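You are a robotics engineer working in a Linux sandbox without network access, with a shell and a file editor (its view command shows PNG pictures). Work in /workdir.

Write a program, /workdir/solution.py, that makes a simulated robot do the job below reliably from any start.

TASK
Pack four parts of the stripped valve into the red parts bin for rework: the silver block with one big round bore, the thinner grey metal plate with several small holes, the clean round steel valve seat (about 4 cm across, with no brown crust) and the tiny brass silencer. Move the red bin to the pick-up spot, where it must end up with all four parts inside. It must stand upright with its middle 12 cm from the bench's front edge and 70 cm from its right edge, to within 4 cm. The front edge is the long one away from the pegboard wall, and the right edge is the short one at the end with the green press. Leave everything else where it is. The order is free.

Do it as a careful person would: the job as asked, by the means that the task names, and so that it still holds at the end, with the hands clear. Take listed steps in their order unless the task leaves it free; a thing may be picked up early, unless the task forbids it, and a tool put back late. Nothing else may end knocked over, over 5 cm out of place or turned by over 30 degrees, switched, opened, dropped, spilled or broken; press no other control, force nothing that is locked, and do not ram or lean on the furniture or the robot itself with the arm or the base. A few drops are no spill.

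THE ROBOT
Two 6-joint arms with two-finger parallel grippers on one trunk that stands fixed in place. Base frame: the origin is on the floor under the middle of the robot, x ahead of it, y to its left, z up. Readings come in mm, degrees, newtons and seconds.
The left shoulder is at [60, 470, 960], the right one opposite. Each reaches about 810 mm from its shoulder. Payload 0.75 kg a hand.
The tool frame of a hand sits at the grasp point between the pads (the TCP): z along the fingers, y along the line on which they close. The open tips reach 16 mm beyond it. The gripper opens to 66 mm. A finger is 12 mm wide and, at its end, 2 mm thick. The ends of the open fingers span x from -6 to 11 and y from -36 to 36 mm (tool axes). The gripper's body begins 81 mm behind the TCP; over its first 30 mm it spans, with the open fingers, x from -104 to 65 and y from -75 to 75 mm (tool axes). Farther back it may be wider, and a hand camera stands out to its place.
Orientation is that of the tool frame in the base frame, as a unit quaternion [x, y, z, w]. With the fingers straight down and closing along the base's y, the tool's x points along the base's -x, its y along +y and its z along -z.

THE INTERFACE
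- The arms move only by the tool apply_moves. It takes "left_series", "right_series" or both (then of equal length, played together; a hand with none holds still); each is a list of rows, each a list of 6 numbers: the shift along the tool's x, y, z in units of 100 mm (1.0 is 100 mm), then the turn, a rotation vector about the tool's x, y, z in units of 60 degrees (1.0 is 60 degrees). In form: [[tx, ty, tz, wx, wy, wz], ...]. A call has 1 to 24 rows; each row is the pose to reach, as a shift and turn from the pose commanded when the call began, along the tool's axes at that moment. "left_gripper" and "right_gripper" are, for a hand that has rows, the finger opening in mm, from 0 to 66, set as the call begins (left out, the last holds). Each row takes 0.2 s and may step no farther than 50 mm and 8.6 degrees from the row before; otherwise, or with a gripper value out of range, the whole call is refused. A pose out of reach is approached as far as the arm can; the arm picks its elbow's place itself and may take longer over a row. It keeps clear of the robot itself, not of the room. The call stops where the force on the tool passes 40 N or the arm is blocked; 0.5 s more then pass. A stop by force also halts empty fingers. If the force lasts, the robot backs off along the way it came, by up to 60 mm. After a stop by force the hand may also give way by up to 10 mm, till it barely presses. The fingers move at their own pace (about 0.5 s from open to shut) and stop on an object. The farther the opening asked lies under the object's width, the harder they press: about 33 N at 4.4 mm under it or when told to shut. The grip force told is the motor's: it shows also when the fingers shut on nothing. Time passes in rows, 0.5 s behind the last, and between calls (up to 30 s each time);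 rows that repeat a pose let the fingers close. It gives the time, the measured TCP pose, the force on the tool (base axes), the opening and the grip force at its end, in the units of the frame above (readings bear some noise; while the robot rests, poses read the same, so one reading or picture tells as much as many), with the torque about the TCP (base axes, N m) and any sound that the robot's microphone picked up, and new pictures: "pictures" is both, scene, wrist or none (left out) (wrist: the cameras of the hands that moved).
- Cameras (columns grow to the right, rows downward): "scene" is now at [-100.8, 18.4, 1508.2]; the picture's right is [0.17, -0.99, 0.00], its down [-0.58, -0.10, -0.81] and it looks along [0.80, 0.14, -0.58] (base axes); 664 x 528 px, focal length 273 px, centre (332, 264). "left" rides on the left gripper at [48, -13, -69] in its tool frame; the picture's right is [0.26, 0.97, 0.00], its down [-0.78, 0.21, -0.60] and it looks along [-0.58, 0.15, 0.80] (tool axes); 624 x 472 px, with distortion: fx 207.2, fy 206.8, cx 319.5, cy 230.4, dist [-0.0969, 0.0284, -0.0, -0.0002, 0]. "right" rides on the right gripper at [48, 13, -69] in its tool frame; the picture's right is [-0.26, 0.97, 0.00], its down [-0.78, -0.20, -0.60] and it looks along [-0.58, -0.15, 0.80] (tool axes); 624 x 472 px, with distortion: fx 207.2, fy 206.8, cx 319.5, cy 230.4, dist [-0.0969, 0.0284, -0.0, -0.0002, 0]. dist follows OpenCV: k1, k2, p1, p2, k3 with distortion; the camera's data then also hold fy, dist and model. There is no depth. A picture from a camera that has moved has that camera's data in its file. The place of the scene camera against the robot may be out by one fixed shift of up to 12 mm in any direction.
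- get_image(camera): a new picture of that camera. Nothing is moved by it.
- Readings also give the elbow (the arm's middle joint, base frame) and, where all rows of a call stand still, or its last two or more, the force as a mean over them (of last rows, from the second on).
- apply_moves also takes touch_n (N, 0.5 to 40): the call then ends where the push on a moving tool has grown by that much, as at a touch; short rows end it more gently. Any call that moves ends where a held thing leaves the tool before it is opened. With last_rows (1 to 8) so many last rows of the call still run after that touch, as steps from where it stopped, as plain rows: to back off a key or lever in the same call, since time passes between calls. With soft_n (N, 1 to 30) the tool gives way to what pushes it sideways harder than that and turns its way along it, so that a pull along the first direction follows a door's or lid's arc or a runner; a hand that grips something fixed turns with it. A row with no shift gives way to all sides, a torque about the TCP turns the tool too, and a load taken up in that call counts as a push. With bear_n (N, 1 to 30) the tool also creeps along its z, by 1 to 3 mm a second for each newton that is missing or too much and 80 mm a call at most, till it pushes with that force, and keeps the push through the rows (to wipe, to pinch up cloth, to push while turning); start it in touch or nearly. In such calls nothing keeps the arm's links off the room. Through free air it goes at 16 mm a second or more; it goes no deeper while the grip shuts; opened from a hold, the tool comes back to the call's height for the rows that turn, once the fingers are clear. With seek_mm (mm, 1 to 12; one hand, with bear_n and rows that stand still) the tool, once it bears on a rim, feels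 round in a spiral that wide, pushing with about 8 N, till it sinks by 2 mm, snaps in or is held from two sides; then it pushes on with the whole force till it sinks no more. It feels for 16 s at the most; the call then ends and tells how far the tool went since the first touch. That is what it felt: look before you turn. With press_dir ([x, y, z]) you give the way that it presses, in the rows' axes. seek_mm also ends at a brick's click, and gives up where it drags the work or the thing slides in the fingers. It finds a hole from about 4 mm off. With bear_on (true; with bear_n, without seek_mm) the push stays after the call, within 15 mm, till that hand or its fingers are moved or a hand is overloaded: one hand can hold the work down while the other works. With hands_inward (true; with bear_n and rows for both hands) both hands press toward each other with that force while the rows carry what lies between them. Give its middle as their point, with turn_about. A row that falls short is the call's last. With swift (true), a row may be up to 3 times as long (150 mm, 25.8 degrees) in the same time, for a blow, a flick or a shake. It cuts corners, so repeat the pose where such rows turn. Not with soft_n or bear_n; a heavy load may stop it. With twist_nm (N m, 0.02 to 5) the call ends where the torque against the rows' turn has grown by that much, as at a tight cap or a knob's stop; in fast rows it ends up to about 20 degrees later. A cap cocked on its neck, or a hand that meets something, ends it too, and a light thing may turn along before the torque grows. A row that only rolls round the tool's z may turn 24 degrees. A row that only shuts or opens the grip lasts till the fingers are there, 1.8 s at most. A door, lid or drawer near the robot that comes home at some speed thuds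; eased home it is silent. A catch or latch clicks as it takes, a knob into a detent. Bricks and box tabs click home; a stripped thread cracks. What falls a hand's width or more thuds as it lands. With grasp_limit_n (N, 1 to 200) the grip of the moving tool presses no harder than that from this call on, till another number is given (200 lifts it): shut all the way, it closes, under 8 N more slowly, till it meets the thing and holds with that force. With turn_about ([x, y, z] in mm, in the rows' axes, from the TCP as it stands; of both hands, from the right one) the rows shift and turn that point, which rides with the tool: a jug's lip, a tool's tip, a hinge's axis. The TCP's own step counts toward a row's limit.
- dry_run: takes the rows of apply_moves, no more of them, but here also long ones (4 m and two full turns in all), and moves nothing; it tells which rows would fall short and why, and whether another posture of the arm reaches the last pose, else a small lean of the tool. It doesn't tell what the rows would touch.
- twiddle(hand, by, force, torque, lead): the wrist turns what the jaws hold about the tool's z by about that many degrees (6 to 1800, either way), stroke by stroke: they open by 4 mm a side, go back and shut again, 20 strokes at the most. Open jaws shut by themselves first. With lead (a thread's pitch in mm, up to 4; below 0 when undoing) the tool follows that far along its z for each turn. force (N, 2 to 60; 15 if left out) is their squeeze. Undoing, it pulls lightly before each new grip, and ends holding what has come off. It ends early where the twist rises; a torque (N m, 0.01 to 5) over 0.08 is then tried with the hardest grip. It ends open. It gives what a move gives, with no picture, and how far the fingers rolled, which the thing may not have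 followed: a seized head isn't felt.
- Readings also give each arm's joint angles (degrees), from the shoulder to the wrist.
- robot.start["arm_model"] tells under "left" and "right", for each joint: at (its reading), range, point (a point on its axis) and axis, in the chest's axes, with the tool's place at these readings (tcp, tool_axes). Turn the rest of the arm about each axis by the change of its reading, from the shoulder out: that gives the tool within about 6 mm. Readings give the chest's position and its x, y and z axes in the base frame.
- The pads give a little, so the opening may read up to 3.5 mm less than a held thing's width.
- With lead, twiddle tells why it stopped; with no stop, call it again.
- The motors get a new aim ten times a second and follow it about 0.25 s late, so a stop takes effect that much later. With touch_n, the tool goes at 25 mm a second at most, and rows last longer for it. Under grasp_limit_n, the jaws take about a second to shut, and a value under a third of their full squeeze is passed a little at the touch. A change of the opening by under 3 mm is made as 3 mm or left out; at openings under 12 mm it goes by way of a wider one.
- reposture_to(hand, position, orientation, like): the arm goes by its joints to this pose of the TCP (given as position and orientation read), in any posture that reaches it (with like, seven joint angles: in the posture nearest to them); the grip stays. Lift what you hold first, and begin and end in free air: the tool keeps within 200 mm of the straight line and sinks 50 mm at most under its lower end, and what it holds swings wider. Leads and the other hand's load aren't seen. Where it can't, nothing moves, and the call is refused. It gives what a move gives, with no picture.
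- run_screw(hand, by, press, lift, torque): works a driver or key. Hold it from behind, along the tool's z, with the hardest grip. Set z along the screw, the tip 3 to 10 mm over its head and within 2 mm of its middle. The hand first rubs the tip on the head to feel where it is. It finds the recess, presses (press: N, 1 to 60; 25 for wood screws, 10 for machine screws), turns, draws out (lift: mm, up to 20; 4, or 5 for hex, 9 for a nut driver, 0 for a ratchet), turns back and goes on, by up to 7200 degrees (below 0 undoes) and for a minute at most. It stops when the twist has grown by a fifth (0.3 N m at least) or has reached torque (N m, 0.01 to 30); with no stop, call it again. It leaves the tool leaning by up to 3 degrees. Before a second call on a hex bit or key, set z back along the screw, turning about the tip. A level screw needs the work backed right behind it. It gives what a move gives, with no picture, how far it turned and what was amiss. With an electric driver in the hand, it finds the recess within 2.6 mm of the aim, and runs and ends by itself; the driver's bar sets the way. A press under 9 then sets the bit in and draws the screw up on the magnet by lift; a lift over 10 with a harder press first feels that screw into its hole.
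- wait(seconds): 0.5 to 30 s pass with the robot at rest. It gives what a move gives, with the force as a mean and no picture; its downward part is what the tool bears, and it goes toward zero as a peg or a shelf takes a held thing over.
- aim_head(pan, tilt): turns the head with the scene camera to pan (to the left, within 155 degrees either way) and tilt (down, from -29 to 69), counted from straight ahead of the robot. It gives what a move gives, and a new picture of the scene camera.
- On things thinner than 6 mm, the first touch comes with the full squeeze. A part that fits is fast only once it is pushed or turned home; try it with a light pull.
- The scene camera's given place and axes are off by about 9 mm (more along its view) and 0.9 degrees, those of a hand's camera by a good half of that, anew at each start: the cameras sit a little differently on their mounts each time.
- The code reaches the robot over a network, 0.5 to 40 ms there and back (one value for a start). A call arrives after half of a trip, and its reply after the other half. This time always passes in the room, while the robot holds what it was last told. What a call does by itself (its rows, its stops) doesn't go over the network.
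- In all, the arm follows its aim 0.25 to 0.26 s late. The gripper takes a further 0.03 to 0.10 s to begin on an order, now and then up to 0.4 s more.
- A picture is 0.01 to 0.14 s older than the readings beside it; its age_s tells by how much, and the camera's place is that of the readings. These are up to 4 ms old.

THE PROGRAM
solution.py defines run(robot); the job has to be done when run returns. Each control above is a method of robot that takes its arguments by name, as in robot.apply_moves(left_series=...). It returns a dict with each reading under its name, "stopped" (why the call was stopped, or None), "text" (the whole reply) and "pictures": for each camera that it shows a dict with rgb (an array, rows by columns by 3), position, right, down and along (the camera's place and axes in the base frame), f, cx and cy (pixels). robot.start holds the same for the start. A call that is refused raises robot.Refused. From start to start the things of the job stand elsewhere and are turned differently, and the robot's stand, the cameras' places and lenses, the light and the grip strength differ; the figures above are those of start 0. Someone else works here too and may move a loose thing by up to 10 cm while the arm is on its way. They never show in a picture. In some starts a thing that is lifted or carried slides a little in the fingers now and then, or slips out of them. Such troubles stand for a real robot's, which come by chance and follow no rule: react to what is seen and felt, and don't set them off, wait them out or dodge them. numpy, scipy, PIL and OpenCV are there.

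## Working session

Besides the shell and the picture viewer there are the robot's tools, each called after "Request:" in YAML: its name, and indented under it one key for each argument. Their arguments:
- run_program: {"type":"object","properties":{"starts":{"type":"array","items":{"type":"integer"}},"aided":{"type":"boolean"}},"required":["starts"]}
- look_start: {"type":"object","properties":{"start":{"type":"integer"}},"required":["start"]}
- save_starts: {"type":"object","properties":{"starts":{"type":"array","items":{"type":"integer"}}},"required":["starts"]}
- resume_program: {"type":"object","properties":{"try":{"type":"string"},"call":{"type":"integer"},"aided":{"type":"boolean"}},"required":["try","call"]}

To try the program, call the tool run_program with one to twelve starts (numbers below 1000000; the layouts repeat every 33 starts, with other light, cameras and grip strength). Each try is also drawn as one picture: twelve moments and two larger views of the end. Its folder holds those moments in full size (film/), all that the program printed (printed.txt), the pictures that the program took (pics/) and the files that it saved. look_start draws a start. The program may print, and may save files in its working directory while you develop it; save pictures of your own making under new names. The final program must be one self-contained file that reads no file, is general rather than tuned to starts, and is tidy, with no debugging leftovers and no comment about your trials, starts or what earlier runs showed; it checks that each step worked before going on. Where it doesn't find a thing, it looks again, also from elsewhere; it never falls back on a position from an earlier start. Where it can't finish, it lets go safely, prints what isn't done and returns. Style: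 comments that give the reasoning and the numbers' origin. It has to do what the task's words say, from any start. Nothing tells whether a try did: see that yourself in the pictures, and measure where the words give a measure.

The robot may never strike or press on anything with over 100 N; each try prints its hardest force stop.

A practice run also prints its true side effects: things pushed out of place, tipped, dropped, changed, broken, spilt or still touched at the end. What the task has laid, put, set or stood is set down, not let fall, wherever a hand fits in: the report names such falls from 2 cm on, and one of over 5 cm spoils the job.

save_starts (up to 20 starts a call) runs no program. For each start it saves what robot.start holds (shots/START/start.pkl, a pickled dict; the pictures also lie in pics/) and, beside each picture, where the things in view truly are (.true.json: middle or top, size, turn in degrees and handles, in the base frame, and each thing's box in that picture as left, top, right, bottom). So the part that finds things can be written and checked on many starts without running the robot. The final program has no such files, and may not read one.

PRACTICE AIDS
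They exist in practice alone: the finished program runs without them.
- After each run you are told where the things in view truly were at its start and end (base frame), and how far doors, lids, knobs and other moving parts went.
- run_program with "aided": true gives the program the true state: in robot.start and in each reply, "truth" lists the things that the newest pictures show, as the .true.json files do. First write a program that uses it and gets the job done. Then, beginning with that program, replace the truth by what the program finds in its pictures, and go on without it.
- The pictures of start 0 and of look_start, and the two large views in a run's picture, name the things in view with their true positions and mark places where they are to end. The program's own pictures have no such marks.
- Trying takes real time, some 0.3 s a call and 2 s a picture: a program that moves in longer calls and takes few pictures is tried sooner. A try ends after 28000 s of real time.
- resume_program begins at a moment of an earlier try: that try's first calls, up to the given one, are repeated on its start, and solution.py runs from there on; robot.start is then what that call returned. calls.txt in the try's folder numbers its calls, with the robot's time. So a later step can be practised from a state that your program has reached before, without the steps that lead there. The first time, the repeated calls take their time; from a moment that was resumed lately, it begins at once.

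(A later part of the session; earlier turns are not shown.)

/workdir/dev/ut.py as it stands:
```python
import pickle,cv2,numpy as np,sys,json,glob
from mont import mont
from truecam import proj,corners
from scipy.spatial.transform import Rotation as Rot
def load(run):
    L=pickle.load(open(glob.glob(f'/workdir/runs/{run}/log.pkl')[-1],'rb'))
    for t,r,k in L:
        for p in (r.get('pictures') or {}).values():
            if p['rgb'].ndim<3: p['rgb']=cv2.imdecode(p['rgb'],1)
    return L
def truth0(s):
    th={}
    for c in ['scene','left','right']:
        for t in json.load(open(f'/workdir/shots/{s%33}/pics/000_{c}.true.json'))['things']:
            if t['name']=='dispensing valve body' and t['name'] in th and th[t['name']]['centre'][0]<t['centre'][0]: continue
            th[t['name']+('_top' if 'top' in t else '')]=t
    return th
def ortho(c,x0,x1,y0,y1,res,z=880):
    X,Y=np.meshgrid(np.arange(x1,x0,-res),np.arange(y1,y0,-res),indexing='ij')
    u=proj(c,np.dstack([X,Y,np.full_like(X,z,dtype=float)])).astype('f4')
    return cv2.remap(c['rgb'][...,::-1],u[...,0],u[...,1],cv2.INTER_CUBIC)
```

```bash
cd /workdir/dev; cat src/h_plan.py
```

```text
# ------------------------------------------------------------------ planning

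Grip = namedtuple("Grip", "axes opening anchor")    # anchor: the middle of the part's underside, in the tool frame


def anchor_for(part, axes, opening):
    """Where a standing part must be in the tool frame for the lowest fingertip to be at part.tips."""
    corner = (grid([PAD_X - 5, PAD_X + 5], [-opening / 2, opening / 2], [TIP]) @ axes.T)[:, 2].min()
    pad = np.array([PAD_X, 0, TIP - min(5, part.size[2] / 3)])     # the spot that the part's axis goes through
    return pad - axes[2] * ((axes @ pad)[2] - corner + part.tips)


def grips(arm, part, pose):
    """(cost, Grip) of the grips that an arm reaches; a cost of 1 weighs like 1 mm less room for the hand.

    The right hand is best upright, to fit into the bin. The left one only hands parts over,
    and a lean of 12 degrees lets it reach 40 mm farther toward the right one.
    """
    best_lean = 12 if arm.side == "left" else 0
    opening = part.size[0] + (15 if part is SILENCER else 18)
    # Leaning across the fingers lifts one of them, which on the flat plate soon misses its side.
    sideways = (0, -8, 8, -16, 16) if part is SILENCER else (0, -6, 6, -12, 12) if part.size[2] > 20 else (0, -6, 6)
    for yaw in pose[3] + (np.arange(0, 360, 15) if part.round else np.array([-90, 90])):
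        for ahead, across in product(range(-30, 37, 6), sideways):     # beyond these the hand's body is too low
            axes = attitude(yaw, toward(yaw, ahead) + toward(yaw + 90, across))
            anchor = anchor_for(part, axes, opening)
            if arm.reaches(pose[:3] - axes @ anchor, axes):
                cost = 0.15 * abs(ahead - best_lean) + 0.4 * abs(across) + 0.01 * abs(wrap(yaw - arm.outward(pose)))
                if arm.side == "left" or (part is not SILENCER and (ahead or across)):
                    cost += 8       # this grip won't get it into the bin, so the part must be taken twice
                yield cost, Grip(axes, opening, anchor)


def plan_grip(arm, part, pose, gap_of, failed):
    """The grip that keeps farthest from other things, and is unlike the tool axes that have failed."""
    options = []
    for cost, grip in grips(arm, part, pose):
        gap = min(gap_of((hand_points(grip.opening) - grip.anchor) @ grip.axes.T + pose[:3]).min(), 10)
        cost += 5 * sum(np.abs(grip.axes - axes).max() < 0.15 for axes in failed[1:])     # once may be chance
        if gap > -6:    # the gaps are reckoned on the safe side by about that much
            options.append((gap - cost, grip))
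    if not options:
        raise Trouble(f"there is no way to get the fingers round the {part.name}")
    return max(options, key=lambda option: option[0])[1]


# The floor (111 x 156 mm) takes the big parts in three rows, with the silencer beside the block;
# of all layouts tried against the hand's shape this leaves the widest gaps, about 5 mm.
LAYOUT = {"plate": (0, -42), "block": (-18, 6), "seat": (3, 49), "silencer": (30, 4)}


def plan_packing(arm, part, anchor, bin_pose, packed):
    """Pose in the bin's frame for a held part, and the tool's axes in that frame.

    It keeps to the layout unless the reach or the parts that are already in call for a shift.
    """
    hand = hand_points(part.size[0] + 5) - anchor
    if part.round:
        body = np.array([heading(a) * part.size[0] / 2 + 3 * Z for a in range(0, 360, 20)])
    else:
        body = grid(np.linspace(-0.5, 0.5, 7) * part.size[0], np.linspace(-0.5, 0.5, 9) * part.size[1], [3])
    spots = grid(np.arange(-42, 43, 3), np.arange(-60, 61, 2), [FLOOR])
    options = []
    for yaw, lean in product((0, 90, 180, 270), (0, 8, 16) if part is SILENCER else (0,)):
        axes = attitude(yaw, toward(yaw, lean))
        hand_at, body_at = spots[:, None] + hand @ axes.T, spots[:, None] + placed(body, [0, 0, 0, yaw + 90])
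        # A finger that brushes a wall only nudges the light bin, so that gap counts as 4 mm more.
        gaps = [wall_gap(hand_at).min(1) + 4, wall_gap(body_at).min(1)]
        for other, pose, _ in packed:
            gaps += [part_gap(hand_at, other, pose).min(1) + 3, part_gap(body_at, other, pose).min(1)]
        worth = np.minimum(np.min(gaps, axis=0), 4) - 0.1 * lean
        worth -= np.linalg.norm(spots[:, :2] - LAYOUT[part.name], axis=1) ** 0.5
        worth -= 8 * (part.size[1] > 50 and yaw in (90, 270))     # lengthwise it would fill two rows
        true_axes = turn(Z * bin_pose[3]) @ axes
        for i in np.argsort(-worth)[:40]:
            over_rim = placed(spots[i] + Z * RIM, bin_pose) - true_axes @ anchor
            if arm.reaches(over_rim, true_axes):
                twist = abs(wrap(yaw + bin_pose[3] - arm.outward(bin_pose)))
                options.append((worth[i] - 0.003 * twist, np.r_[spots[i], yaw + 90], axes))
                break
    if not options:
        raise Trouble("the bin is out of reach")
    return max(options, key=lambda option: option[0])[1:]


def wall_pinches(arm, pose):
    """(cost, TCP, axes) of the reachable ways to pinch a side wall, 22 mm down from its rim."""
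    for side, along, flip, lean in product((-1, 1), (0, -25, 25), (-90, 90), range(-24, 25, 8)):
        yaw = pose[3] + flip
        axes = attitude(yaw, toward(yaw, lean) + toward(pose[3], -3 * side))     # the wall slopes by 3 degrees
        place = placed([58 * side, along, RIM - 22], pose) - axes @ [PAD_X, 0, TIP]
        if arm.reaches(place + 25 * Z, axes):
            yield 0.2 * abs(lean) + 0.15 * abs(along) + 0.02 * abs(wrap(yaw - arm.outward(place))), place, axes
```

```bash
cd /workdir/dev; cat src/i_job.py
```

```text
# ------------------------------------------------------------------ the job

Held = namedtuple("Held", "part anchor")


class Job:
    def __init__(self, robot):
        self.link = Link(robot)
        self.left, self.right = Arm(self.link, "left"), Arm(self.link, "right")
        self.arm = None         # the arm that is out over the bench; the other is parked
        self.bench = None
        self.bin = None         # its pose, or None while that is unknown
        self.lying = {}         # name: Sighting on the bench
        self.packed = {}        # name: Sighting in the bin's own frame
        self.fallen = set()     # names of the parts that may lie toppled
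        self.held = None
        self.setbacks = {part.name: 0 for part in PARTS}        # tries since the part was last in a hand
        self.failed_grips = {part.name: [] for part in PARTS}   # and their tool axes
        self.searches = self.vain_searches = self.bin_moves = self.troubles = 0
        self.delivered = False

    def missing(self):
        return [part for part in PARTS if part.name not in self.packed and part.name not in self.lying]

    def boxes(self, but=None):
        """(pose, size) of the bin and of the parts on the bench."""
        boxes = [(seen.pose, seen.part.size) for name, seen in self.lying.items() if name != but]
        return boxes if self.bin is None else boxes + [(self.bin, BIN_SIZE)]

    def use(self, arm):
        if self.arm not in (arm, None):
            self.arm.park()
        self.arm = arm
        return arm

    # -------- looking

    def head_view(self, pan, tilt):
        return View(self.link.call("aim_head", pan=pan, tilt=tilt)["pictures"]["scene"])

    def measure_bench(self):
        """Head views of the front edge from end to end, and of the right edge past the right arm."""
        veer = 3 * (self.troubles % 4)      # after a failure it looks from a little elsewhere
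        self.left.park()
        self.use(self.right).travel(np.array([300, -80 - 10 * veer, 1090.0]), attitude(50), to_within=30)
        corner = [self.head_view(pan - veer, tilt) for pan, tilt in ((-45, 45), (-25, 30), (-55, 62))]
        self.use(None)
        front = [self.head_view(pan + veer, tilt) for pan, tilt in ((30, 40), (0, 65), (-20, 45))]
        self.bench = Bench(front, corner)

    def bin_from_head(self):
        """The bin's pose in the same measure as the bench's edges."""
        self.use(None)
        for pan, tilt in ((-15, 48), (10, 45), (-35, 45), (35, 45)):
            fit = find_bin(self.head_view(pan, tilt).moved(*self.bench.mount), self.bench.goal + 100 * Y, 350)
            if fit:
                return fit.pose
        raise Trouble("the bin is not to be seen standing on the bench")

    def view_of(self, arm, target, distance=200):
        """A view of a place from above, with the fingers out of the way."""
        self.use(arm).travel(*arm.viewpoint(np.r_[target[:2], BENCH_Z], distance))
        if arm.opening < 60:
            arm.grip(66)
        return arm.look()

    def note_parts(self, view, middle):
        """Note the parts that lie on the bench round a place; gives their names."""
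        fallen = [part for part in PARTS if part.name in self.fallen and part.name not in self.packed]
        sightings = filter(None, metal_parts(view, middle, 170, fallen) + [brass_speck(view, middle, 170)])
        names = set()
        for seen in sorted(sightings, key=lambda seen: -seen.certainty):
            name, known = seen.part.name, self.lying.get(seen.part.name)
            if (name not in names and name not in self.packed and self.bench.measure(seen.pose[:3])[0] > 0
                    and box_gap(seen.pose[:3], self.bin, BIN_SIZE) > -10
                    and (not known or apart(known.pose, seen.pose) < 130 or seen.certainty > known.certainty)):
                self.lying[name] = seen
                names.add(name)
        return names

    def search(self):
        """Sweep the bench with the hands' cameras, from the bin outward, each time along other lines."""
        self.searches += 1
        rows = [(95, 240), (165, 300), (50, 200)][(self.searches - 1) % 3]
        spots = [self.bench.at(x, y + 50 * (self.searches % 3)) for x in rows for y in range(370, 1700, 160)]
        for arm in (self.left, self.right):
            for spot in sorted(spots, key=lambda spot: apart(spot, self.bin)):
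                # The right arm comes out in any case, so the first sweep leaves the silencer to it.
                wanted = [p for p in self.missing() if p is not SILENCER or arm is self.right or self.searches > 1]
                if wanted and self.nearer_arm(spot) is arm and abs(spot[1]) < 620:
                    self.note_parts(self.view_of(arm, spot), spot)
        self.vain_searches = self.vain_searches + 1 if self.missing() else 0
        if self.missing():
            self.inspect_bin(self.bin_arm())

    def nearer_arm(self, place):
        return self.left if place[1] > 0 else self.right

    def bin_arm(self):
        return self.right if any(wall_pinches(self.right, self.bin)) else self.left

    def inspect_bin(self, arm, just_set=None):
        """Look into the bin: where it stands, where its parts are, and whether a new one has come."""
        for _ in range(3):
            view = self.view_of(arm, self.bin)
            fit = find_bin(view, self.bin, 120, arm.place)
            if fit is None:
                self.bin = None
                raise Trouble("the bin is not where it was")
            shift, self.bin = apart(fit.pose, self.bin), fit.pose
            if shift < 35:
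                break
        self.note_parts(view, self.bin)
        view = view.tilted(fit.tilt, arm.place)
        for known in list(self.packed.values()) + ([just_set] if just_set else []):
            seen = seen_in_bin(view, self.bin, known)
            if seen:
                self.packed[known.part.name] = seen
        for part in self.missing():     # one that slipped may have fallen in
            seen = stray_in_bin(view, self.bin, part, self.packed.values()) if part.name in self.fallen else None
            if seen:
                self.packed[part.name] = seen

    # -------- the bin

    def gaps_at(self, place):
        """(part, its middle's distance from the walls) were the bin at place."""
        pose = np.r_[place[:2], BENCH_Z, self.bin[3]]
        return [(seen.part, box_gap(seen.pose[:3] * [1, 1, 0], pose, BIN_SIZE)) for seen in self.lying.values()]

    def worth_of(self, place, spare=0):
        """How good a place is for the bin: near the goal, in easy reach of the right arm, and with room
        for the hand between its walls and each loose part (70 mm upright; 95 mm for a leaning grip)."""
        cramp = max([0] + [(95 if part is SILENCER else 70) - gap - spare for part, gap in self.gaps_at(place)])
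        return -cramp - 0.1 * apart(place, self.bench.goal) - 2 * max(apart(place, self.right.shoulder) - 520 - spare, 0)

    def bin_places(self):
        """Free places for the bin along the bench's front, the best first. It is not turned on the way."""
        overhang = np.ptp(placed(corners(BIN_SIZE), self.bin)[:, 0]) / 2
        places = [self.bench.at(x, y) for x in (overhang + 8, 120) for y in range(660, 1200, 20)]
        return sorted((place for place in places if all(gap > part.size[1] / 2 + 15 for part, gap in self.gaps_at(place))),
                      key=self.worth_of, reverse=True)

    def bin_should_move(self):
        """While it is light it is moved for any real gain, later only where it is in the way."""
        light = all(seen.part is SILENCER for seen in self.packed.values())
        return any(apart(place, self.bin) > 15 and self.worth_of(place) > self.worth_of(self.bin, 8) + (1 if light else 20)
                   for place in self.bin_places()[:1])

    def move_bin(self, correction=None):
        """Pinch a side wall and carry the bin low over the bench, to its best place or by a correction."""
        self.bin_moves += 1
        arm, before = self.bin_arm(), self.bin
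        self.inspect_bin(arm)
        if correction is not None and apart(self.bin, before) > 30:
            return      # it has been moved meanwhile, so the correction no longer holds
        shifts = [(place - self.bin[:3]) * [1, 1, 0] for place in self.bin_places()] if correction is None else [correction]
        pinches = sorted(wall_pinches(arm, self.bin), key=lambda pinch: pinch[0])
        plans = ((place, axes, shift) for shift in shifts for _, place, axes in pinches
                 if arm.reaches(place + shift + 25 * Z, axes))
        place, axes, shift = next(plans, (None,) * 3)
        if place is None:
            raise Trouble("the bin is out of reach")

        # First away from the things at the back, then along the front; over any part in the way.
        legs = [shift * [1, 0, 0], shift]
        swept = np.vstack([np.linspace(0 * shift, legs[0], 8), np.linspace(*legs, 20)]) + self.bin[:3]
        lift = 22 + max([0] + [part.size[2] for stop in swept for part, gap in self.gaps_at(stop)
                               if gap < part.size[1] / 2 + 8])
        heavy = len(self.packed) > 1    # with the steel parts in, it is too much for one wall and slides instead

        arm.grip(36)
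        arm.travel(place - 50 * axes[:, 2], axes, to_within=3)
        check = fit_bin(arm.look(), self.bin, arm.place, trust=0.15)
        print("bin check", check.pose - self.bin, check.misfit)  #dev
        if check.misfit > 0.11 or apart(check.pose, self.bin) > 12:
            raise Trouble("the bin is no longer under the hand")
        if arm.creep(place + (check.pose - self.bin)[:3] * [1, 1, 0], axes) > 8:
            raise Trouble("the fingers met something over the bin's wall")
        place = arm.place
        try:
            if arm.grip(0) > 12:
                raise Trouble("the fingers shut on more than the bin's wall")
            gripped = arm.look().red
            for leg in [0 * shift] + legs:
                arm.move(place + leg + (3 if heavy else lift) * Z, axes, to_within=5, stride=15)
                print("bin carry", np.nanmean(np.abs(arm.look().red - gripped)), arm.opening)  #dev
                if np.nanmean(np.abs(arm.look().red - gripped)) > 0.08:
                    raise Trouble("the bin does not keep with the hand")
        finally:
            self.bin = self.bin + np.r_[(arm.place - place)[:2], 0, 0]
            if arm.opening > 1:     # the wall reads 2 mm and empty fingers 0
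                arm.creep(np.r_[arm.place[:2], place[2] - 3], axes, 12)
            self.let_go(26, 50)
        self.inspect_bin(arm)

    def let_go(self, opening, rise):
        """Open the fingers and draw them out."""
        self.held = None
        self.arm.grip(opening)
        self.arm.move(self.arm.place - rise * self.arm.axes[:, 2], stride=15)

    # -------- the parts

    def next_part(self):
        """The name of the part to fetch, or None. One that keeps failing waits, and is given up in the end.

        What the right hand reaches upright (555 mm) comes first, which clears the middle for the left one.
        """
        def rank(name):
            far = apart(self.lying[name].pose, self.right.shoulder) > 555
            return self.setbacks[name] // 3, far and name != SILENCER.name

        names = [part.name for part in PARTS if part.name in self.lying and self.setbacks[part.name] < 12]
        return min(names, key=rank, default=None)

    def arm_for(self, name):
        """The arm with the easiest grip on a part; at each fourth try the other one, if it reaches."""
        part, pose, _ = self.lying[name]
        costs = {arm: min((cost for cost, _ in grips(arm, part, pose)), default=np.inf) for arm in (self.left, self.right)}
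        first, second = sorted(costs, key=lambda arm: (costs[arm] + 0.01 * apart(pose, arm.shoulder), apart(pose, arm.shoulder)))
        return second if self.setbacks[name] % 4 == 0 and costs[second] < np.inf else first

    def locate(self, arm, name):
        """A view from right above a part, which is noted afresh. A glint may hide it, but not from all sides."""
        for aside in (0 * X, -60 * X, 70 * Y, -70 * Y):
            before = self.lying[name].pose
            view = self.view_of(arm, before[:3] + aside, 180)
            if name in self.note_parts(view, before):
                pose = self.lying[name].pose
                if apart(pose, before) > 35:
                    view = self.view_of(arm, pose, 180)
                    self.note_parts(view, pose)
                return view
        del self.lying[name]
        raise Trouble(f"the {name} is not where it was")

    def fetch(self, name):
        """Take a part to the bin or, if the right hand can't take it upright, to the bench's middle."""
        self.setbacks[name] += 1
        arm = self.arm_for(name)
        view = self.locate(arm, name)
        part, pose, _ = self.lying[name]
        print("fetch", name, part.size, pose, self.lying[name].certainty)  #dev
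        others, unnamed = self.boxes(but=name), clutter_gap(view, pose, self.boxes(), self.bench)

        def gap_of(points):
            return np.min([unnamed(points)] + [box_gap(points, *box) for box in others], axis=0)

        grip = plan_grip(arm, part, pose, gap_of, self.failed_grips[name])
        self.failed_grips[name].append(grip.axes)
        self.take(part, pose, grip)
        self.setbacks[name], self.failed_grips[name] = 0, []
        upright = np.linalg.norm(yaw_and_lean(grip.axes)[1]) < 1
        if arm is self.right and (upright or part is SILENCER):
            self.pack()
        else:
            self.hand_over()

    def sight(self, part, pose, reach=12):
        """The part's pose in a close view."""
        view = self.arm.look()
        seen = brass_speck(view, pose, 2 * reach, pose[2]) if part is SILENCER else fit_part(view, part, pose, reach)
        if part is SEAT and part.name in self.fallen and seen.certainty < PLAIN:     # from afar it seemed to stand
            seen = fit_part(view, TILTED_SEAT, np.r_[pose[:2], BENCH_Z], reach)
        print("sight", part.name, seen and seen.pose - pose, seen and seen.certainty)  #dev
        if seen is None or (part is not SILENCER and seen.certainty < PLAIN - 0.15):
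            raise Trouble(f"the {part.name} is no longer under the hand")
        return seen.pose

    def take(self, part, pose, grip):
        """Home in on a part and pick it up.

        The hand's reading is off by up to 6 degrees, which matters less the nearer the part is.
        So it looks from ever nearer, and last with the part between the fingertips.
        """
        arm, axes = self.arm, grip.axes
        arm.grip(grip.opening)
        high, low = (part.size[2] - part.tips + clearance for clearance in (60, 22))
        arm.travel(pose[:3] - axes @ (grip.anchor + high * Z), axes, to_within=5)
        for reach in (20, 12, 12, 12):
            seen = self.sight(part, pose, reach)
            if not part.round:
                axes = turn(Z * wrap(seen[3] - yaw_and_lean(axes)[0] - 90, 180)) @ axes
            shift, pose = apart(seen, pose), seen
            arm.move(pose[:3] - axes @ (grip.anchor + low * Z), axes, to_within=2.5)
            if reach < 20 and shift < 8:
                break

        for patience in (1, 1, 1.3, 1.6):
            # The silencer is too small to show its distance, so there the fingertips feel for the bench.
            short = arm.creep(pose[:3] - axes @ grip.anchor, axes, 20 if part is SILENCER else 0)
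            if short > (12 if part is SILENCER else 8):
                raise Trouble(f"the fingers met something beside the {part.name}")
            if part is SILENCER:
                pose = np.r_[pose[:2], (arm.place + arm.axes @ grip.anchor)[2], 0]
            pose = self.sight(part, pose)
            anchor = (pose[:3] - arm.place) @ arm.axes
            print("off", anchor - grip.anchor)  #dev
            if (np.abs(anchor - grip.anchor) / patience < ((2.5, 3, 9) if part is SILENCER else (4, 6, 4))).all():
                break
            arm.move(pose[:3] - axes @ grip.anchor + 7 * Z, axes, to_within=1.5)
        else:
            raise Trouble(f"the fingers could not be set round the {part.name}")

        width = arm.grip(0)
        print("width", width)  #dev
        if abs(width - part.size[0]) > 6:
            self.fallen.add(part.name)
            self.let_go(grip.opening, 30)
            raise Trouble(f"the fingers did not shut on the {part.name} as they should")
        anchor[1] = grip.anchor[1]      # shutting centres it
        self.held = Held(part, anchor)
        del self.lying[part.name]
        self.carry(arm.place + 20 * Z, stride=12)

    def holding(self):
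        return self.arm.opening > self.held.part.size[0] / 2

    def carry(self, place, axes=None, **options):
        self.arm.move(place, axes, **{"stride": 25, **options})
        if not self.holding():
            raise Trouble(f"the {self.held.part.name} slipped out")

    def carry_over(self, place, axes):
        """Carry the part to above place, rising only where something stands within 70 mm of its way."""
        arm = self.arm
        way = np.linspace(arm.place, place, 30) * [1, 1, 0]
        # The whole valves at the back are nearly as high as the bin.
        tops = [np.where((self.bench.measure(way)[:, 0] > 220) | (self.bin is None), RIM, 5)]
        tops += [np.where(box_gap(way, pose, size) < 70, size[2], 0) for pose, size in self.boxes()]
        way[:, 2] = BENCH_Z + np.maximum.accumulate(np.max(tops, axis=0)) + 14 - (arm.axes @ self.held.anchor)[2]
        for before, point in zip(np.vstack([arm.place, way]), way):
            if point[2] > max(before[2], arm.place[2] + 4):
                if apart(before, arm.place) > 15:
                    self.carry(np.r_[before[:2], arm.place[2]])
                self.carry(np.r_[arm.place[:2], point[2]], to_within=5)
        self.carry(np.r_[place[:2], max(arm.place[2], place[2])], axes)

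    def hand_over(self):
        """Stand the held part on a free spot that the right hand reaches upright."""
        arm, (part, anchor) = self.arm, self.held
        # The pick-up spot is kept free; where the bin has gone astray, so are the 10 cm round it.
        boxes = self.boxes() + [(np.r_[self.bench.goal, 0], (350, 350, RIM) if self.bin is None else (150, 150, RIM))]

        def worth(option):
            """Room for the hand (it widens with height), neither arm stretched, and well back from the edge."""
            spot, axes = option
            cramp = max(max(45 + size[2] / 3 - box_gap(spot, pose, size), 0) for pose, size in boxes)
            stretch = (max(apart(spot, self.right.shoulder) - 515, 0)
                       + max(np.linalg.norm(arm.wrist(spot - axes @ anchor, axes)) - 545, 0))
            twist = abs(wrap(yaw_and_lean(axes)[0] - arm.outward(spot)))
            return 0.5 * min(self.bench.measure(spot)[0], 110) - 4 * cramp - stretch - 0.05 * twist

        spots = [self.bench.at(x, y) for x in range(65, 200, 10) for y in range(600, 1300, 10)]
        spot, axes = max(((spot, turn(Z * (arm.outward(spot) + twist - yaw_and_lean(arm.axes)[0])) @ arm.axes)
                          for spot in spots for twist in (-150, 0, 150)), key=worth)
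        place = spot - axes @ anchor
        self.carry_over(place, axes)
        self.carry(place + 15 * Z, axes, to_within=6)
        if arm.creep(place, axes, 20) > 20:
            raise Trouble(f"something lies under the {part.name}")
        self.lying[part.name] = Sighting(part, np.r_[spot, yaw_and_lean(axes)[0] + 90])
        self.let_go(part.size[0] + 16, 45)

    def look_past_load(self):
        """A view with the held part blanked out, after noting how it has slid in the fingers."""
        arm, (part, anchor) = self.arm, self.held
        view, pose = arm.look(), np.r_[arm.place + arm.axes @ anchor, yaw_and_lean(arm.axes)[0] + 90]
        if part is not SILENCER:
            seen = fit_part(view, part, pose, 8)
            print("slid", (seen.pose - pose)[:3] @ arm.axes, wrap(seen.pose[3] - pose[3], 180), seen.certainty)  #dev
            if seen.certainty > PLAIN - 0.15:
                pose = seen.pose
                x, _, z = (pose[:3] - arm.place) @ arm.axes     # across the pads it cannot slide
                self.held = Held(part, np.array([x, anchor[1], z]))
        view.hide(placed(corners(np.add(part.size, 4)), pose))
        return view

    def pack(self):
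        """Set the held part on the bin's floor."""
        arm, part = self.arm, self.held.part
        spot, axes_in_bin = plan_packing(arm, *self.held, self.bin, self.packed.values())

        def aim(height):
            axes = turn(Z * self.bin[3]) @ axes_in_bin
            return placed(spot[:3] + height * Z, self.bin) - axes @ self.held.anchor, axes

        # With the part level with the rim, the hand's unknown tilt hardly shifts one against the other.
        self.carry_over(*aim(RIM + 12))
        self.carry(*aim(RIM + 12), to_within=4)
        fit = fit_bin(self.look_past_load(), self.bin, arm.place, trust=0.15)
        print("pack", spot, fit.pose - self.bin, fit.misfit, Rotation.from_matrix(fit.tilt).as_rotvec(True))  #dev
        if fit.misfit > 0.11 or apart(fit.pose, self.bin) > 20:
            self.carry(np.r_[arm.place[:2], CLEAR_Z + 50])
            fit = find_bin(self.look_past_load(), self.bin, 120, arm.place)
            self.bin = fit and fit.pose
            raise Trouble("the bin is no longer under the hand")
        self.bin = fit.pose
        self.carry(*aim(RIM + 6), to_within=2)

        # Where it lands on a neighbour, it tries a little to each side; in the end it may rest there.
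        for side_step, allowed in (((0, 4), 7), ((0, -8), 7), ((5, 4), 7), ((-10, 0), 7), ((0, 0), 32)):
            short = arm.creep(*aim(0), 20)
            print("short", short, arm.place - aim(0)[0])  #dev
            if short < allowed and self.holding():
                break
            spot[:2] += side_step
            self.carry(arm.place + 12 * Z, stride=10)
            self.carry(*aim(max(short, 0) + 12), to_within=2, stride=10)
        else:
            raise Trouble(f"the {part.name} does not go into the bin")
        self.fallen.add(part.name)
        self.let_go(max(arm.opening + 7, 17), 95)
        self.inspect_bin(arm, Sighting(part, spot))
        print("packed", {name: seen.pose for name, seen in self.packed.items()})  #dev

    # -------- the whole

    def next_step(self):
        """Do the next thing that is to be done."""
        if self.held:
            self.hand_over()
        elif self.bench is None:
            self.measure_bench()
        elif self.bin is None:
            self.bin = self.bin_from_head()
            if self.searches:       # before the first sweep it is enough to know roughly where it is
                self.inspect_bin(self.bin_arm())
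        elif self.missing() and self.vain_searches < 4:
            self.search()
        elif not self.next_part():
            self.deliver()
        elif self.bin_moves < 8 and self.bin_should_move():
            self.move_bin()
        else:
            self.fetch(self.next_part())

    def deliver(self):
        """With the hands clear, measure the bin against the bench's edges, and set it right if need be."""
        self.bin = self.bin_from_head()
        print("bin at", self.bench.measure(self.bin[:3]))  #dev
        self.delivered = apart(self.bin, self.bench.goal) < 22      # 40 mm are allowed; the head errs by 10
        if not self.delivered:
            self.move_bin((self.bench.goal - self.bin[:3]) * [1, 1, 0])

    def recover(self):
        """Bring the hand up into the free; note where a part that has slipped must be."""
        arm = self.arm
        if arm is None or self.held and arm.grip(0) > self.held.part.size[0] / 2:
            return      # a part that is still held is set down by the next step
        lost, self.held = self.held, None
        below = np.r_[arm.place[:2], BENCH_Z, 0]
        if not lost and arm.reading("gripper_force") > 5:   # stopped while shutting, with the thing still standing
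            arm.grip(arm.opening + 14)
        if lost:
            self.fallen.add(lost.part.name)
            self.vain_searches = 0
        arm.rise()
        if lost and self.bin is not None and apart(below, self.bin) < 200:
            self.inspect_bin(arm)
        if lost and lost.part in self.missing():
            self.lying[lost.part.name] = Sighting(lost.part, below)

    def put_down(self):
        """The last resort for a part that is still held: set it on what is under it."""
        arm = self.arm
        if self.held:
            arm.creep(np.r_[arm.place[:2], BENCH_Z], arm.axes)
            self.let_go(arm.opening + 10, 60)

    def attempt(self, step):
        """Run a step and tell whether it worked."""
        try:
            step()
            return True
        except (Trouble, ValueError) as trouble:    # ValueError: a picture in which a fit finds nothing to go by
            print("Trouble:", trouble)
            if not isinstance(trouble, Trouble): print("not ", _tb.format_exc()[-600:])  #dev
            self.troubles += 1
            return False

    def report(self):
        undone = [f"the {part.name} is not in the bin" for part in PARTS if part.name not in self.packed]
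        if not self.delivered:
            undone.append("the bin is not known to be at the pick-up spot")
        return f"Not done: {'; '.join(undone)}." if undone else "Done: the bin is at the pick-up spot with all four parts."


def run(robot):
    job = Job(robot)
    for _ in range(70):     # without trouble the job takes a dozen steps
        if not job.attempt(job.next_step):
            job.attempt(job.recover)
        if job.delivered:
            break
        if job.troubles > LIMIT: break  #dev
    job.attempt(job.put_down)
    job.attempt(lambda: job.use(None))
    print(job.report())
```

```bash
cd /workdir/dev; cat ed.py build.py dv.py x_drop.py; cat t_stray2.py; ls; ls ../runs | tail -20
```

```text
def sub(f,a,b,n=1):
    s=open('/workdir/dev/src/'+f.removesuffix('.py')+'.py').read();assert a in s,(f,a);open('/workdir/dev/src/'+f.removesuffix('.py')+'.py','w').write(s.replace(a,b) if n==0 else s.replace(a,b,n))
def cut(f,a,b,new):
    s=open('/workdir/dev/src/'+f.removesuffix('.py')+'.py').read();i=s.index(a);j=s.index(b,i) if b else len(s);open('/workdir/dev/src/'+f.removesuffix('.py')+'.py','w').write(s[:i]+new+s[j:])
import os,sys
d='/workdir/dev/'
s=''.join(open(d+'src/'+f).read() for f in sorted(os.listdir(d+'src')))
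if 'dev' in sys.argv:
    s+=open(d+'devlog.py').read()
    for extra in sys.argv[2:]: s+=open(d+extra).read()
else: s=''.join(l for l in s.splitlines(True) if not l.rstrip().endswith('#dev'))
compile(s,'solution.py','exec');open('/workdir/solution.py','w').write(s);print(len(s.splitlines()),'lines')
import os
from ut import *
exec(''.join(open(f'/workdir/dev/src/{f}').read() for f in sorted(os.listdir('/workdir/dev/src'))),globals())
np.set_printoptions(precision=1,suppress=True,linewidth=190)
def rpose(r,h): return np.array(r[h+'_position']),Rot.from_quat(r[h+'_orientation']).as_matrix()
def toolview(r,h):
    v=View(r['pictures'][h]);p,R=rpose(r,h);v.place=R.T@(v.place-p);v.axes=R.T@v.axes;return v
def wcal(L,h):
    vs=[toolview(r,h) for t,r,k in L if h in r.get('pictures',{}) and t!='start' and r.get(h+'_grip_width',0)>64]
    v=vs[0]; v.tones=np.max([x.tones for x in vs[:3]],0);a=np.arange(-14,14.1,2)
    sh=fingertip_shape(65.9,v.place); q,_=sh.best(v,grid(a,a,a,[0]),2);return -sh.refine(v,q,0)[:3]@v.axes
def wview(r,h,c):
    v=View(r['pictures'][h]).moved(c);p,R=rpose(r,h);v.rgb=r['pictures'][h]['rgb'].astype('f4')
    for s in(-1,1): v.hide(finger_outline(s,r[h+'_grip_width'])@R.T+p)
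    return v
def tr(r,n): 
    t=[t for t in r['truth'] if t['name']==n and 'centre' in t]; return np.r_[t[0]['centre'][:2],880,t[0]['yaw']] if t else None
def dp(a,b,per=360): d=a-b;d[3]=wrap(d[3],per);return d
def rview(L,i):
    t,r,k=L[i];h=k['camera'];v=wview(r,h,k['shift']);p,R=rpose(r,h)
    if k['load'] is not None: v.hide(k['load']@R.T+p)
    return v
def show(name,ims,cols=3,s=1):
    ims=[cv2.resize(np.ascontiguousarray(x),None,fx=s,fy=s,interpolation=cv2.INTER_CUBIC) for x in ims]
    h=max(x.shape[0] for x in ims);w=max(x.shape[1] for x in ims);rows=-(-len(ims)//cols)
    o=np.zeros((rows*h,cols*w,3),'u1')
    for i,x in enumerate(ims): o[i//cols*h:,i%cols*w:][:x.shape[0],:x.shape[1]]=x
    cv2.imwrite(f'/workdir/v/{name}.png',o[...,::-1])
def pic(L,i): return list(L[i][1]['pictures'].values())[0]['rgb']
def top(v,mid,reach,step=.5,z=880): return np.nan_to_num(v.sample(v.rgb,sheet(mid,reach,step,z)))[::-1,::-1].astype('u1')

LIMIT=24
_ho,_pk0=Job.hand_over,Job.pack
def _drop(job,at,z):
    a=job.arm;rng=job.rng
    for _ in range(50):
        ax=turn(toward(rng.uniform(0,360),rng.uniform(25,50)))@attitude(yaw_and_lean(a.axes)[0]);p=np.r_[at[:2],z]
        if a.reaches(p,ax): break
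    job.carry(np.r_[a.place[:2],max(z,990)]);job.carry(np.r_[p[:2],max(z,990)],ax);job.carry(p,ax)
    a.grip(66);raise Trouble('DROP '+job.held.part.name)
def _init(job):
    if not hasattr(job,'rng'): job.rng=np.random.default_rng(int(abs(job.bench.corner[0])*1000));job.drops={'seat':2,'block':2,'plate':2,'silencer':1}
def _ho2(job):
    _init(job);n=job.held.part.name
    if job.drops[n]>0:
        job.drops[n]-=1
        c=[job.bench.at(x,y) for x in range(110,170,10) for y in range(950,1200,10)]
        c=max(c,key=lambda s:min(min(box_gap(s,p,z) for p,z in job.boxes()),90)+job.rng.uniform(0,8));_drop(job,c,955)
    _ho(job)
def _pk2(job):
    _init(job);n=job.held.part.name
    if job.drops[n]>0 and n=='silencer':
        job.drops[n]-=1;_drop(job,job.arm.place,955)
    _pk0(job)
Job.hand_over,Job.pack=_ho2,_pk2
from dv import *
def masks(run,i):
    L=load(run);v=rview(L,i);b=L[i][2]['bin'];p,R=rpose(L[i][1],L[i][2]['camera']);f=find_bin(v,b,120,p);v=v.tilted(f.tilt,p)
    fl=placed(sheet((0,0),74,1,FLOOR+20)[22:-22],f.pose)
    rgb=np.nan_to_num(v.sample(v.rgb,fl)).astype('u1');red=v.sample(v.red,fl);br=v.sample(v.log,fl)[...,0]
    rough=np.sqrt(blur((br-blur(br,2.5))**2,2.5))
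    g=lambda m:np.dstack([np.nan_to_num(m)*255]*3).clip(0,255).astype('u1')
    return [rgb,g(red<0.8),g(rough/0.2),g(ndimage.binary_opening((red<0.8)|(rough>0.08),np.ones((7,7))))]
ims=[]
for run in ['020_start34','017_start16','019_start28','018_start23','019_start29']:
    L=load(run);ii=[i for i,x in enumerate(L) if x[0].endswith('inspect_bin/view_of/look')]
    ims+=masks(run,717 if run=='020_start34' else ii[-1])+masks(run,ii[1])
show('a',ims,8,1.6)
build.py
cl.py
devlog.py
dv.py
e.py
e1.py
e2.py
e3.py
e4.py
e5.py
ed.py
fin.py
kin.py
lib0.py
mont.py
p_cam.py
src
src_ctx4_backup
st.py
t1.py
t2.py
t3.py
t4.py
t_ball.py
t_band.py
t_bare.py
t_bin.py
t_bin2.py
t_bin3.py
t_bin4.py
t_binmodel.py
t_cal.py
t_cal2.py
t_det.py
t_det2.py
t_feat.py
t_fit.py
t_lay.py
t_lead.py
t_look.py
t_part.py
t_reach.py
t_seat.py
t_seat2.py
t_seg.py
t_sight.py
t_sight2.py
t_sil.py
t_sil2.py
t_speck.py
t_speck2.py
t_stray.py
t_stray2.py
t_tip.py
t_tip2.py
t_tip3.py
t_tip4.py
t_turn.py
truecam.py
ut.py
x_drop.py
018_start19
018_start20
018_start21
018_start22
018_start23
018_start24
018_start9
019_start17
019_start25
019_start26
019_start27
019_start28
019_start29
019_start30
019_start31
019_start32
020_start34
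020_start37
020_start42
020_start55
```

```bash
cd /workdir/dev; cat devlog.py; cat fin.py st.py
```

```text
# ---- dev wrapper
import sys as _sys, pickle as _pk, traceback as _tb, builtins as _bi
np.set_printoptions(precision=1,suppress=True,linewidth=200)
LIMIT=9;_LOG=[];_OUT=[];_run=run
def print(*a,**k):
    s=' '.join(f'{x:.2f}' if isinstance(x,(float,np.floating)) else str(x) for x in a)
    _OUT.append(f'[{len(_LOG)-1}] '+s)
    if a and isinstance(a[0],str) and a[0][:4].lower() in('trou','not ','done'): _bi.print(_OUT[-1][:130])
class _Rob:
    def __init__(s,r): s.r=r;s.start=r.start;s.Refused=r.Refused;_LOG.append(('start',dict(r.start),{}))
    def __getattr__(s,n):
        def f(**kw):
            rep=getattr(s.r,n)(**kw);fr=_sys._getframe(1);st=[]
            while fr and fr.f_code.co_name!='run':
                st.append(fr.f_code.co_name);me=fr.f_locals.get('self');fr=fr.f_back
                if type(me).__name__=='Job': _Rob.job=me
            j=_Rob.job;d=dict(rep)
            if n=='get_image':
                d={**j.link.readings,**d};a=j.left if kw['camera']=='left' else j.right
                kw=dict(kw,shift=a.camera_shift,load=None,held=j.held and (j.held.part.name,j.held.anchor),bin=j.bin)
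            _LOG.append(('/'.join(x for x in st[::-1] if x not in('call','send','glide','attempt','next_step','<listcomp>')),d,kw));return rep
        return f
def run(robot):
    try: _run(_Rob(robot))
    except Exception: _bi.print(_tb.format_exc()[-700:])
    finally:
        j=_Rob.job
        if j.bench: print('bench',j.bench.corner,j.bench.mount,'cams',j.left.camera_shift,j.left.camera_fit,j.right.camera_shift,j.right.camera_fit)
        for t,r,k in _LOG:
            for p in (r.get('pictures') or {}).values(): p['rgb']=cv2.imencode('.png',p['rgb'])[1] if p['rgb'].ndim==3 else p['rgb']
        _pk.dump(_LOG,open('log.pkl','wb'));open('out.txt','w').write('\n'.join(_OUT)+'\n')
from dv import *
ims=[]
for d in sorted(glob.glob(f'/workdir/runs/{sys.argv[1]}*/log.pkl'),key=lambda d:(d[:17],int(d.split('start')[1].split('/')[0]))):
    run=d.split('/')[-2];L=load(run)
    i=[i for i,x in enumerate(L) if x[0].endswith('inspect_bin/view_of/look')][-1]
    v=rview(L,i);b=L[i][2]['bin'];im=np.nan_to_num(v.sample(v.rgb,placed(sheet((0,0),95,.6,20),b)))[38:-38].astype('u1').copy()
    cv2.putText(im,run.split('start')[1],(3,20),0,.7,(0,255,0),2);ims.append(im)
show('a',ims,6)
from ut import *
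import re
for d in sorted(glob.glob('/workdir/runs/*/out.txt')):
    run=d.split('/')[-2]
    if int(run[:3])<int(sys.argv[1]): continue
    s=int(run.split('start')[1]);bx,by=truth0(s)['workbench top_top']['top'][:2];t=open(d).read()
    m=re.search(r'bench \[([^\]]*)\]',t);b=re.findall(r'bin at \[([^\]]*)\]',t)
    if m: c=[float(x) for x in m[1].split()];print(run,'corner err %.1f %.1f yaw %.1f'%(c[0]-bx+330,c[1]-by+1050,c[3]),'goal',bx-210,by-350,b)
```

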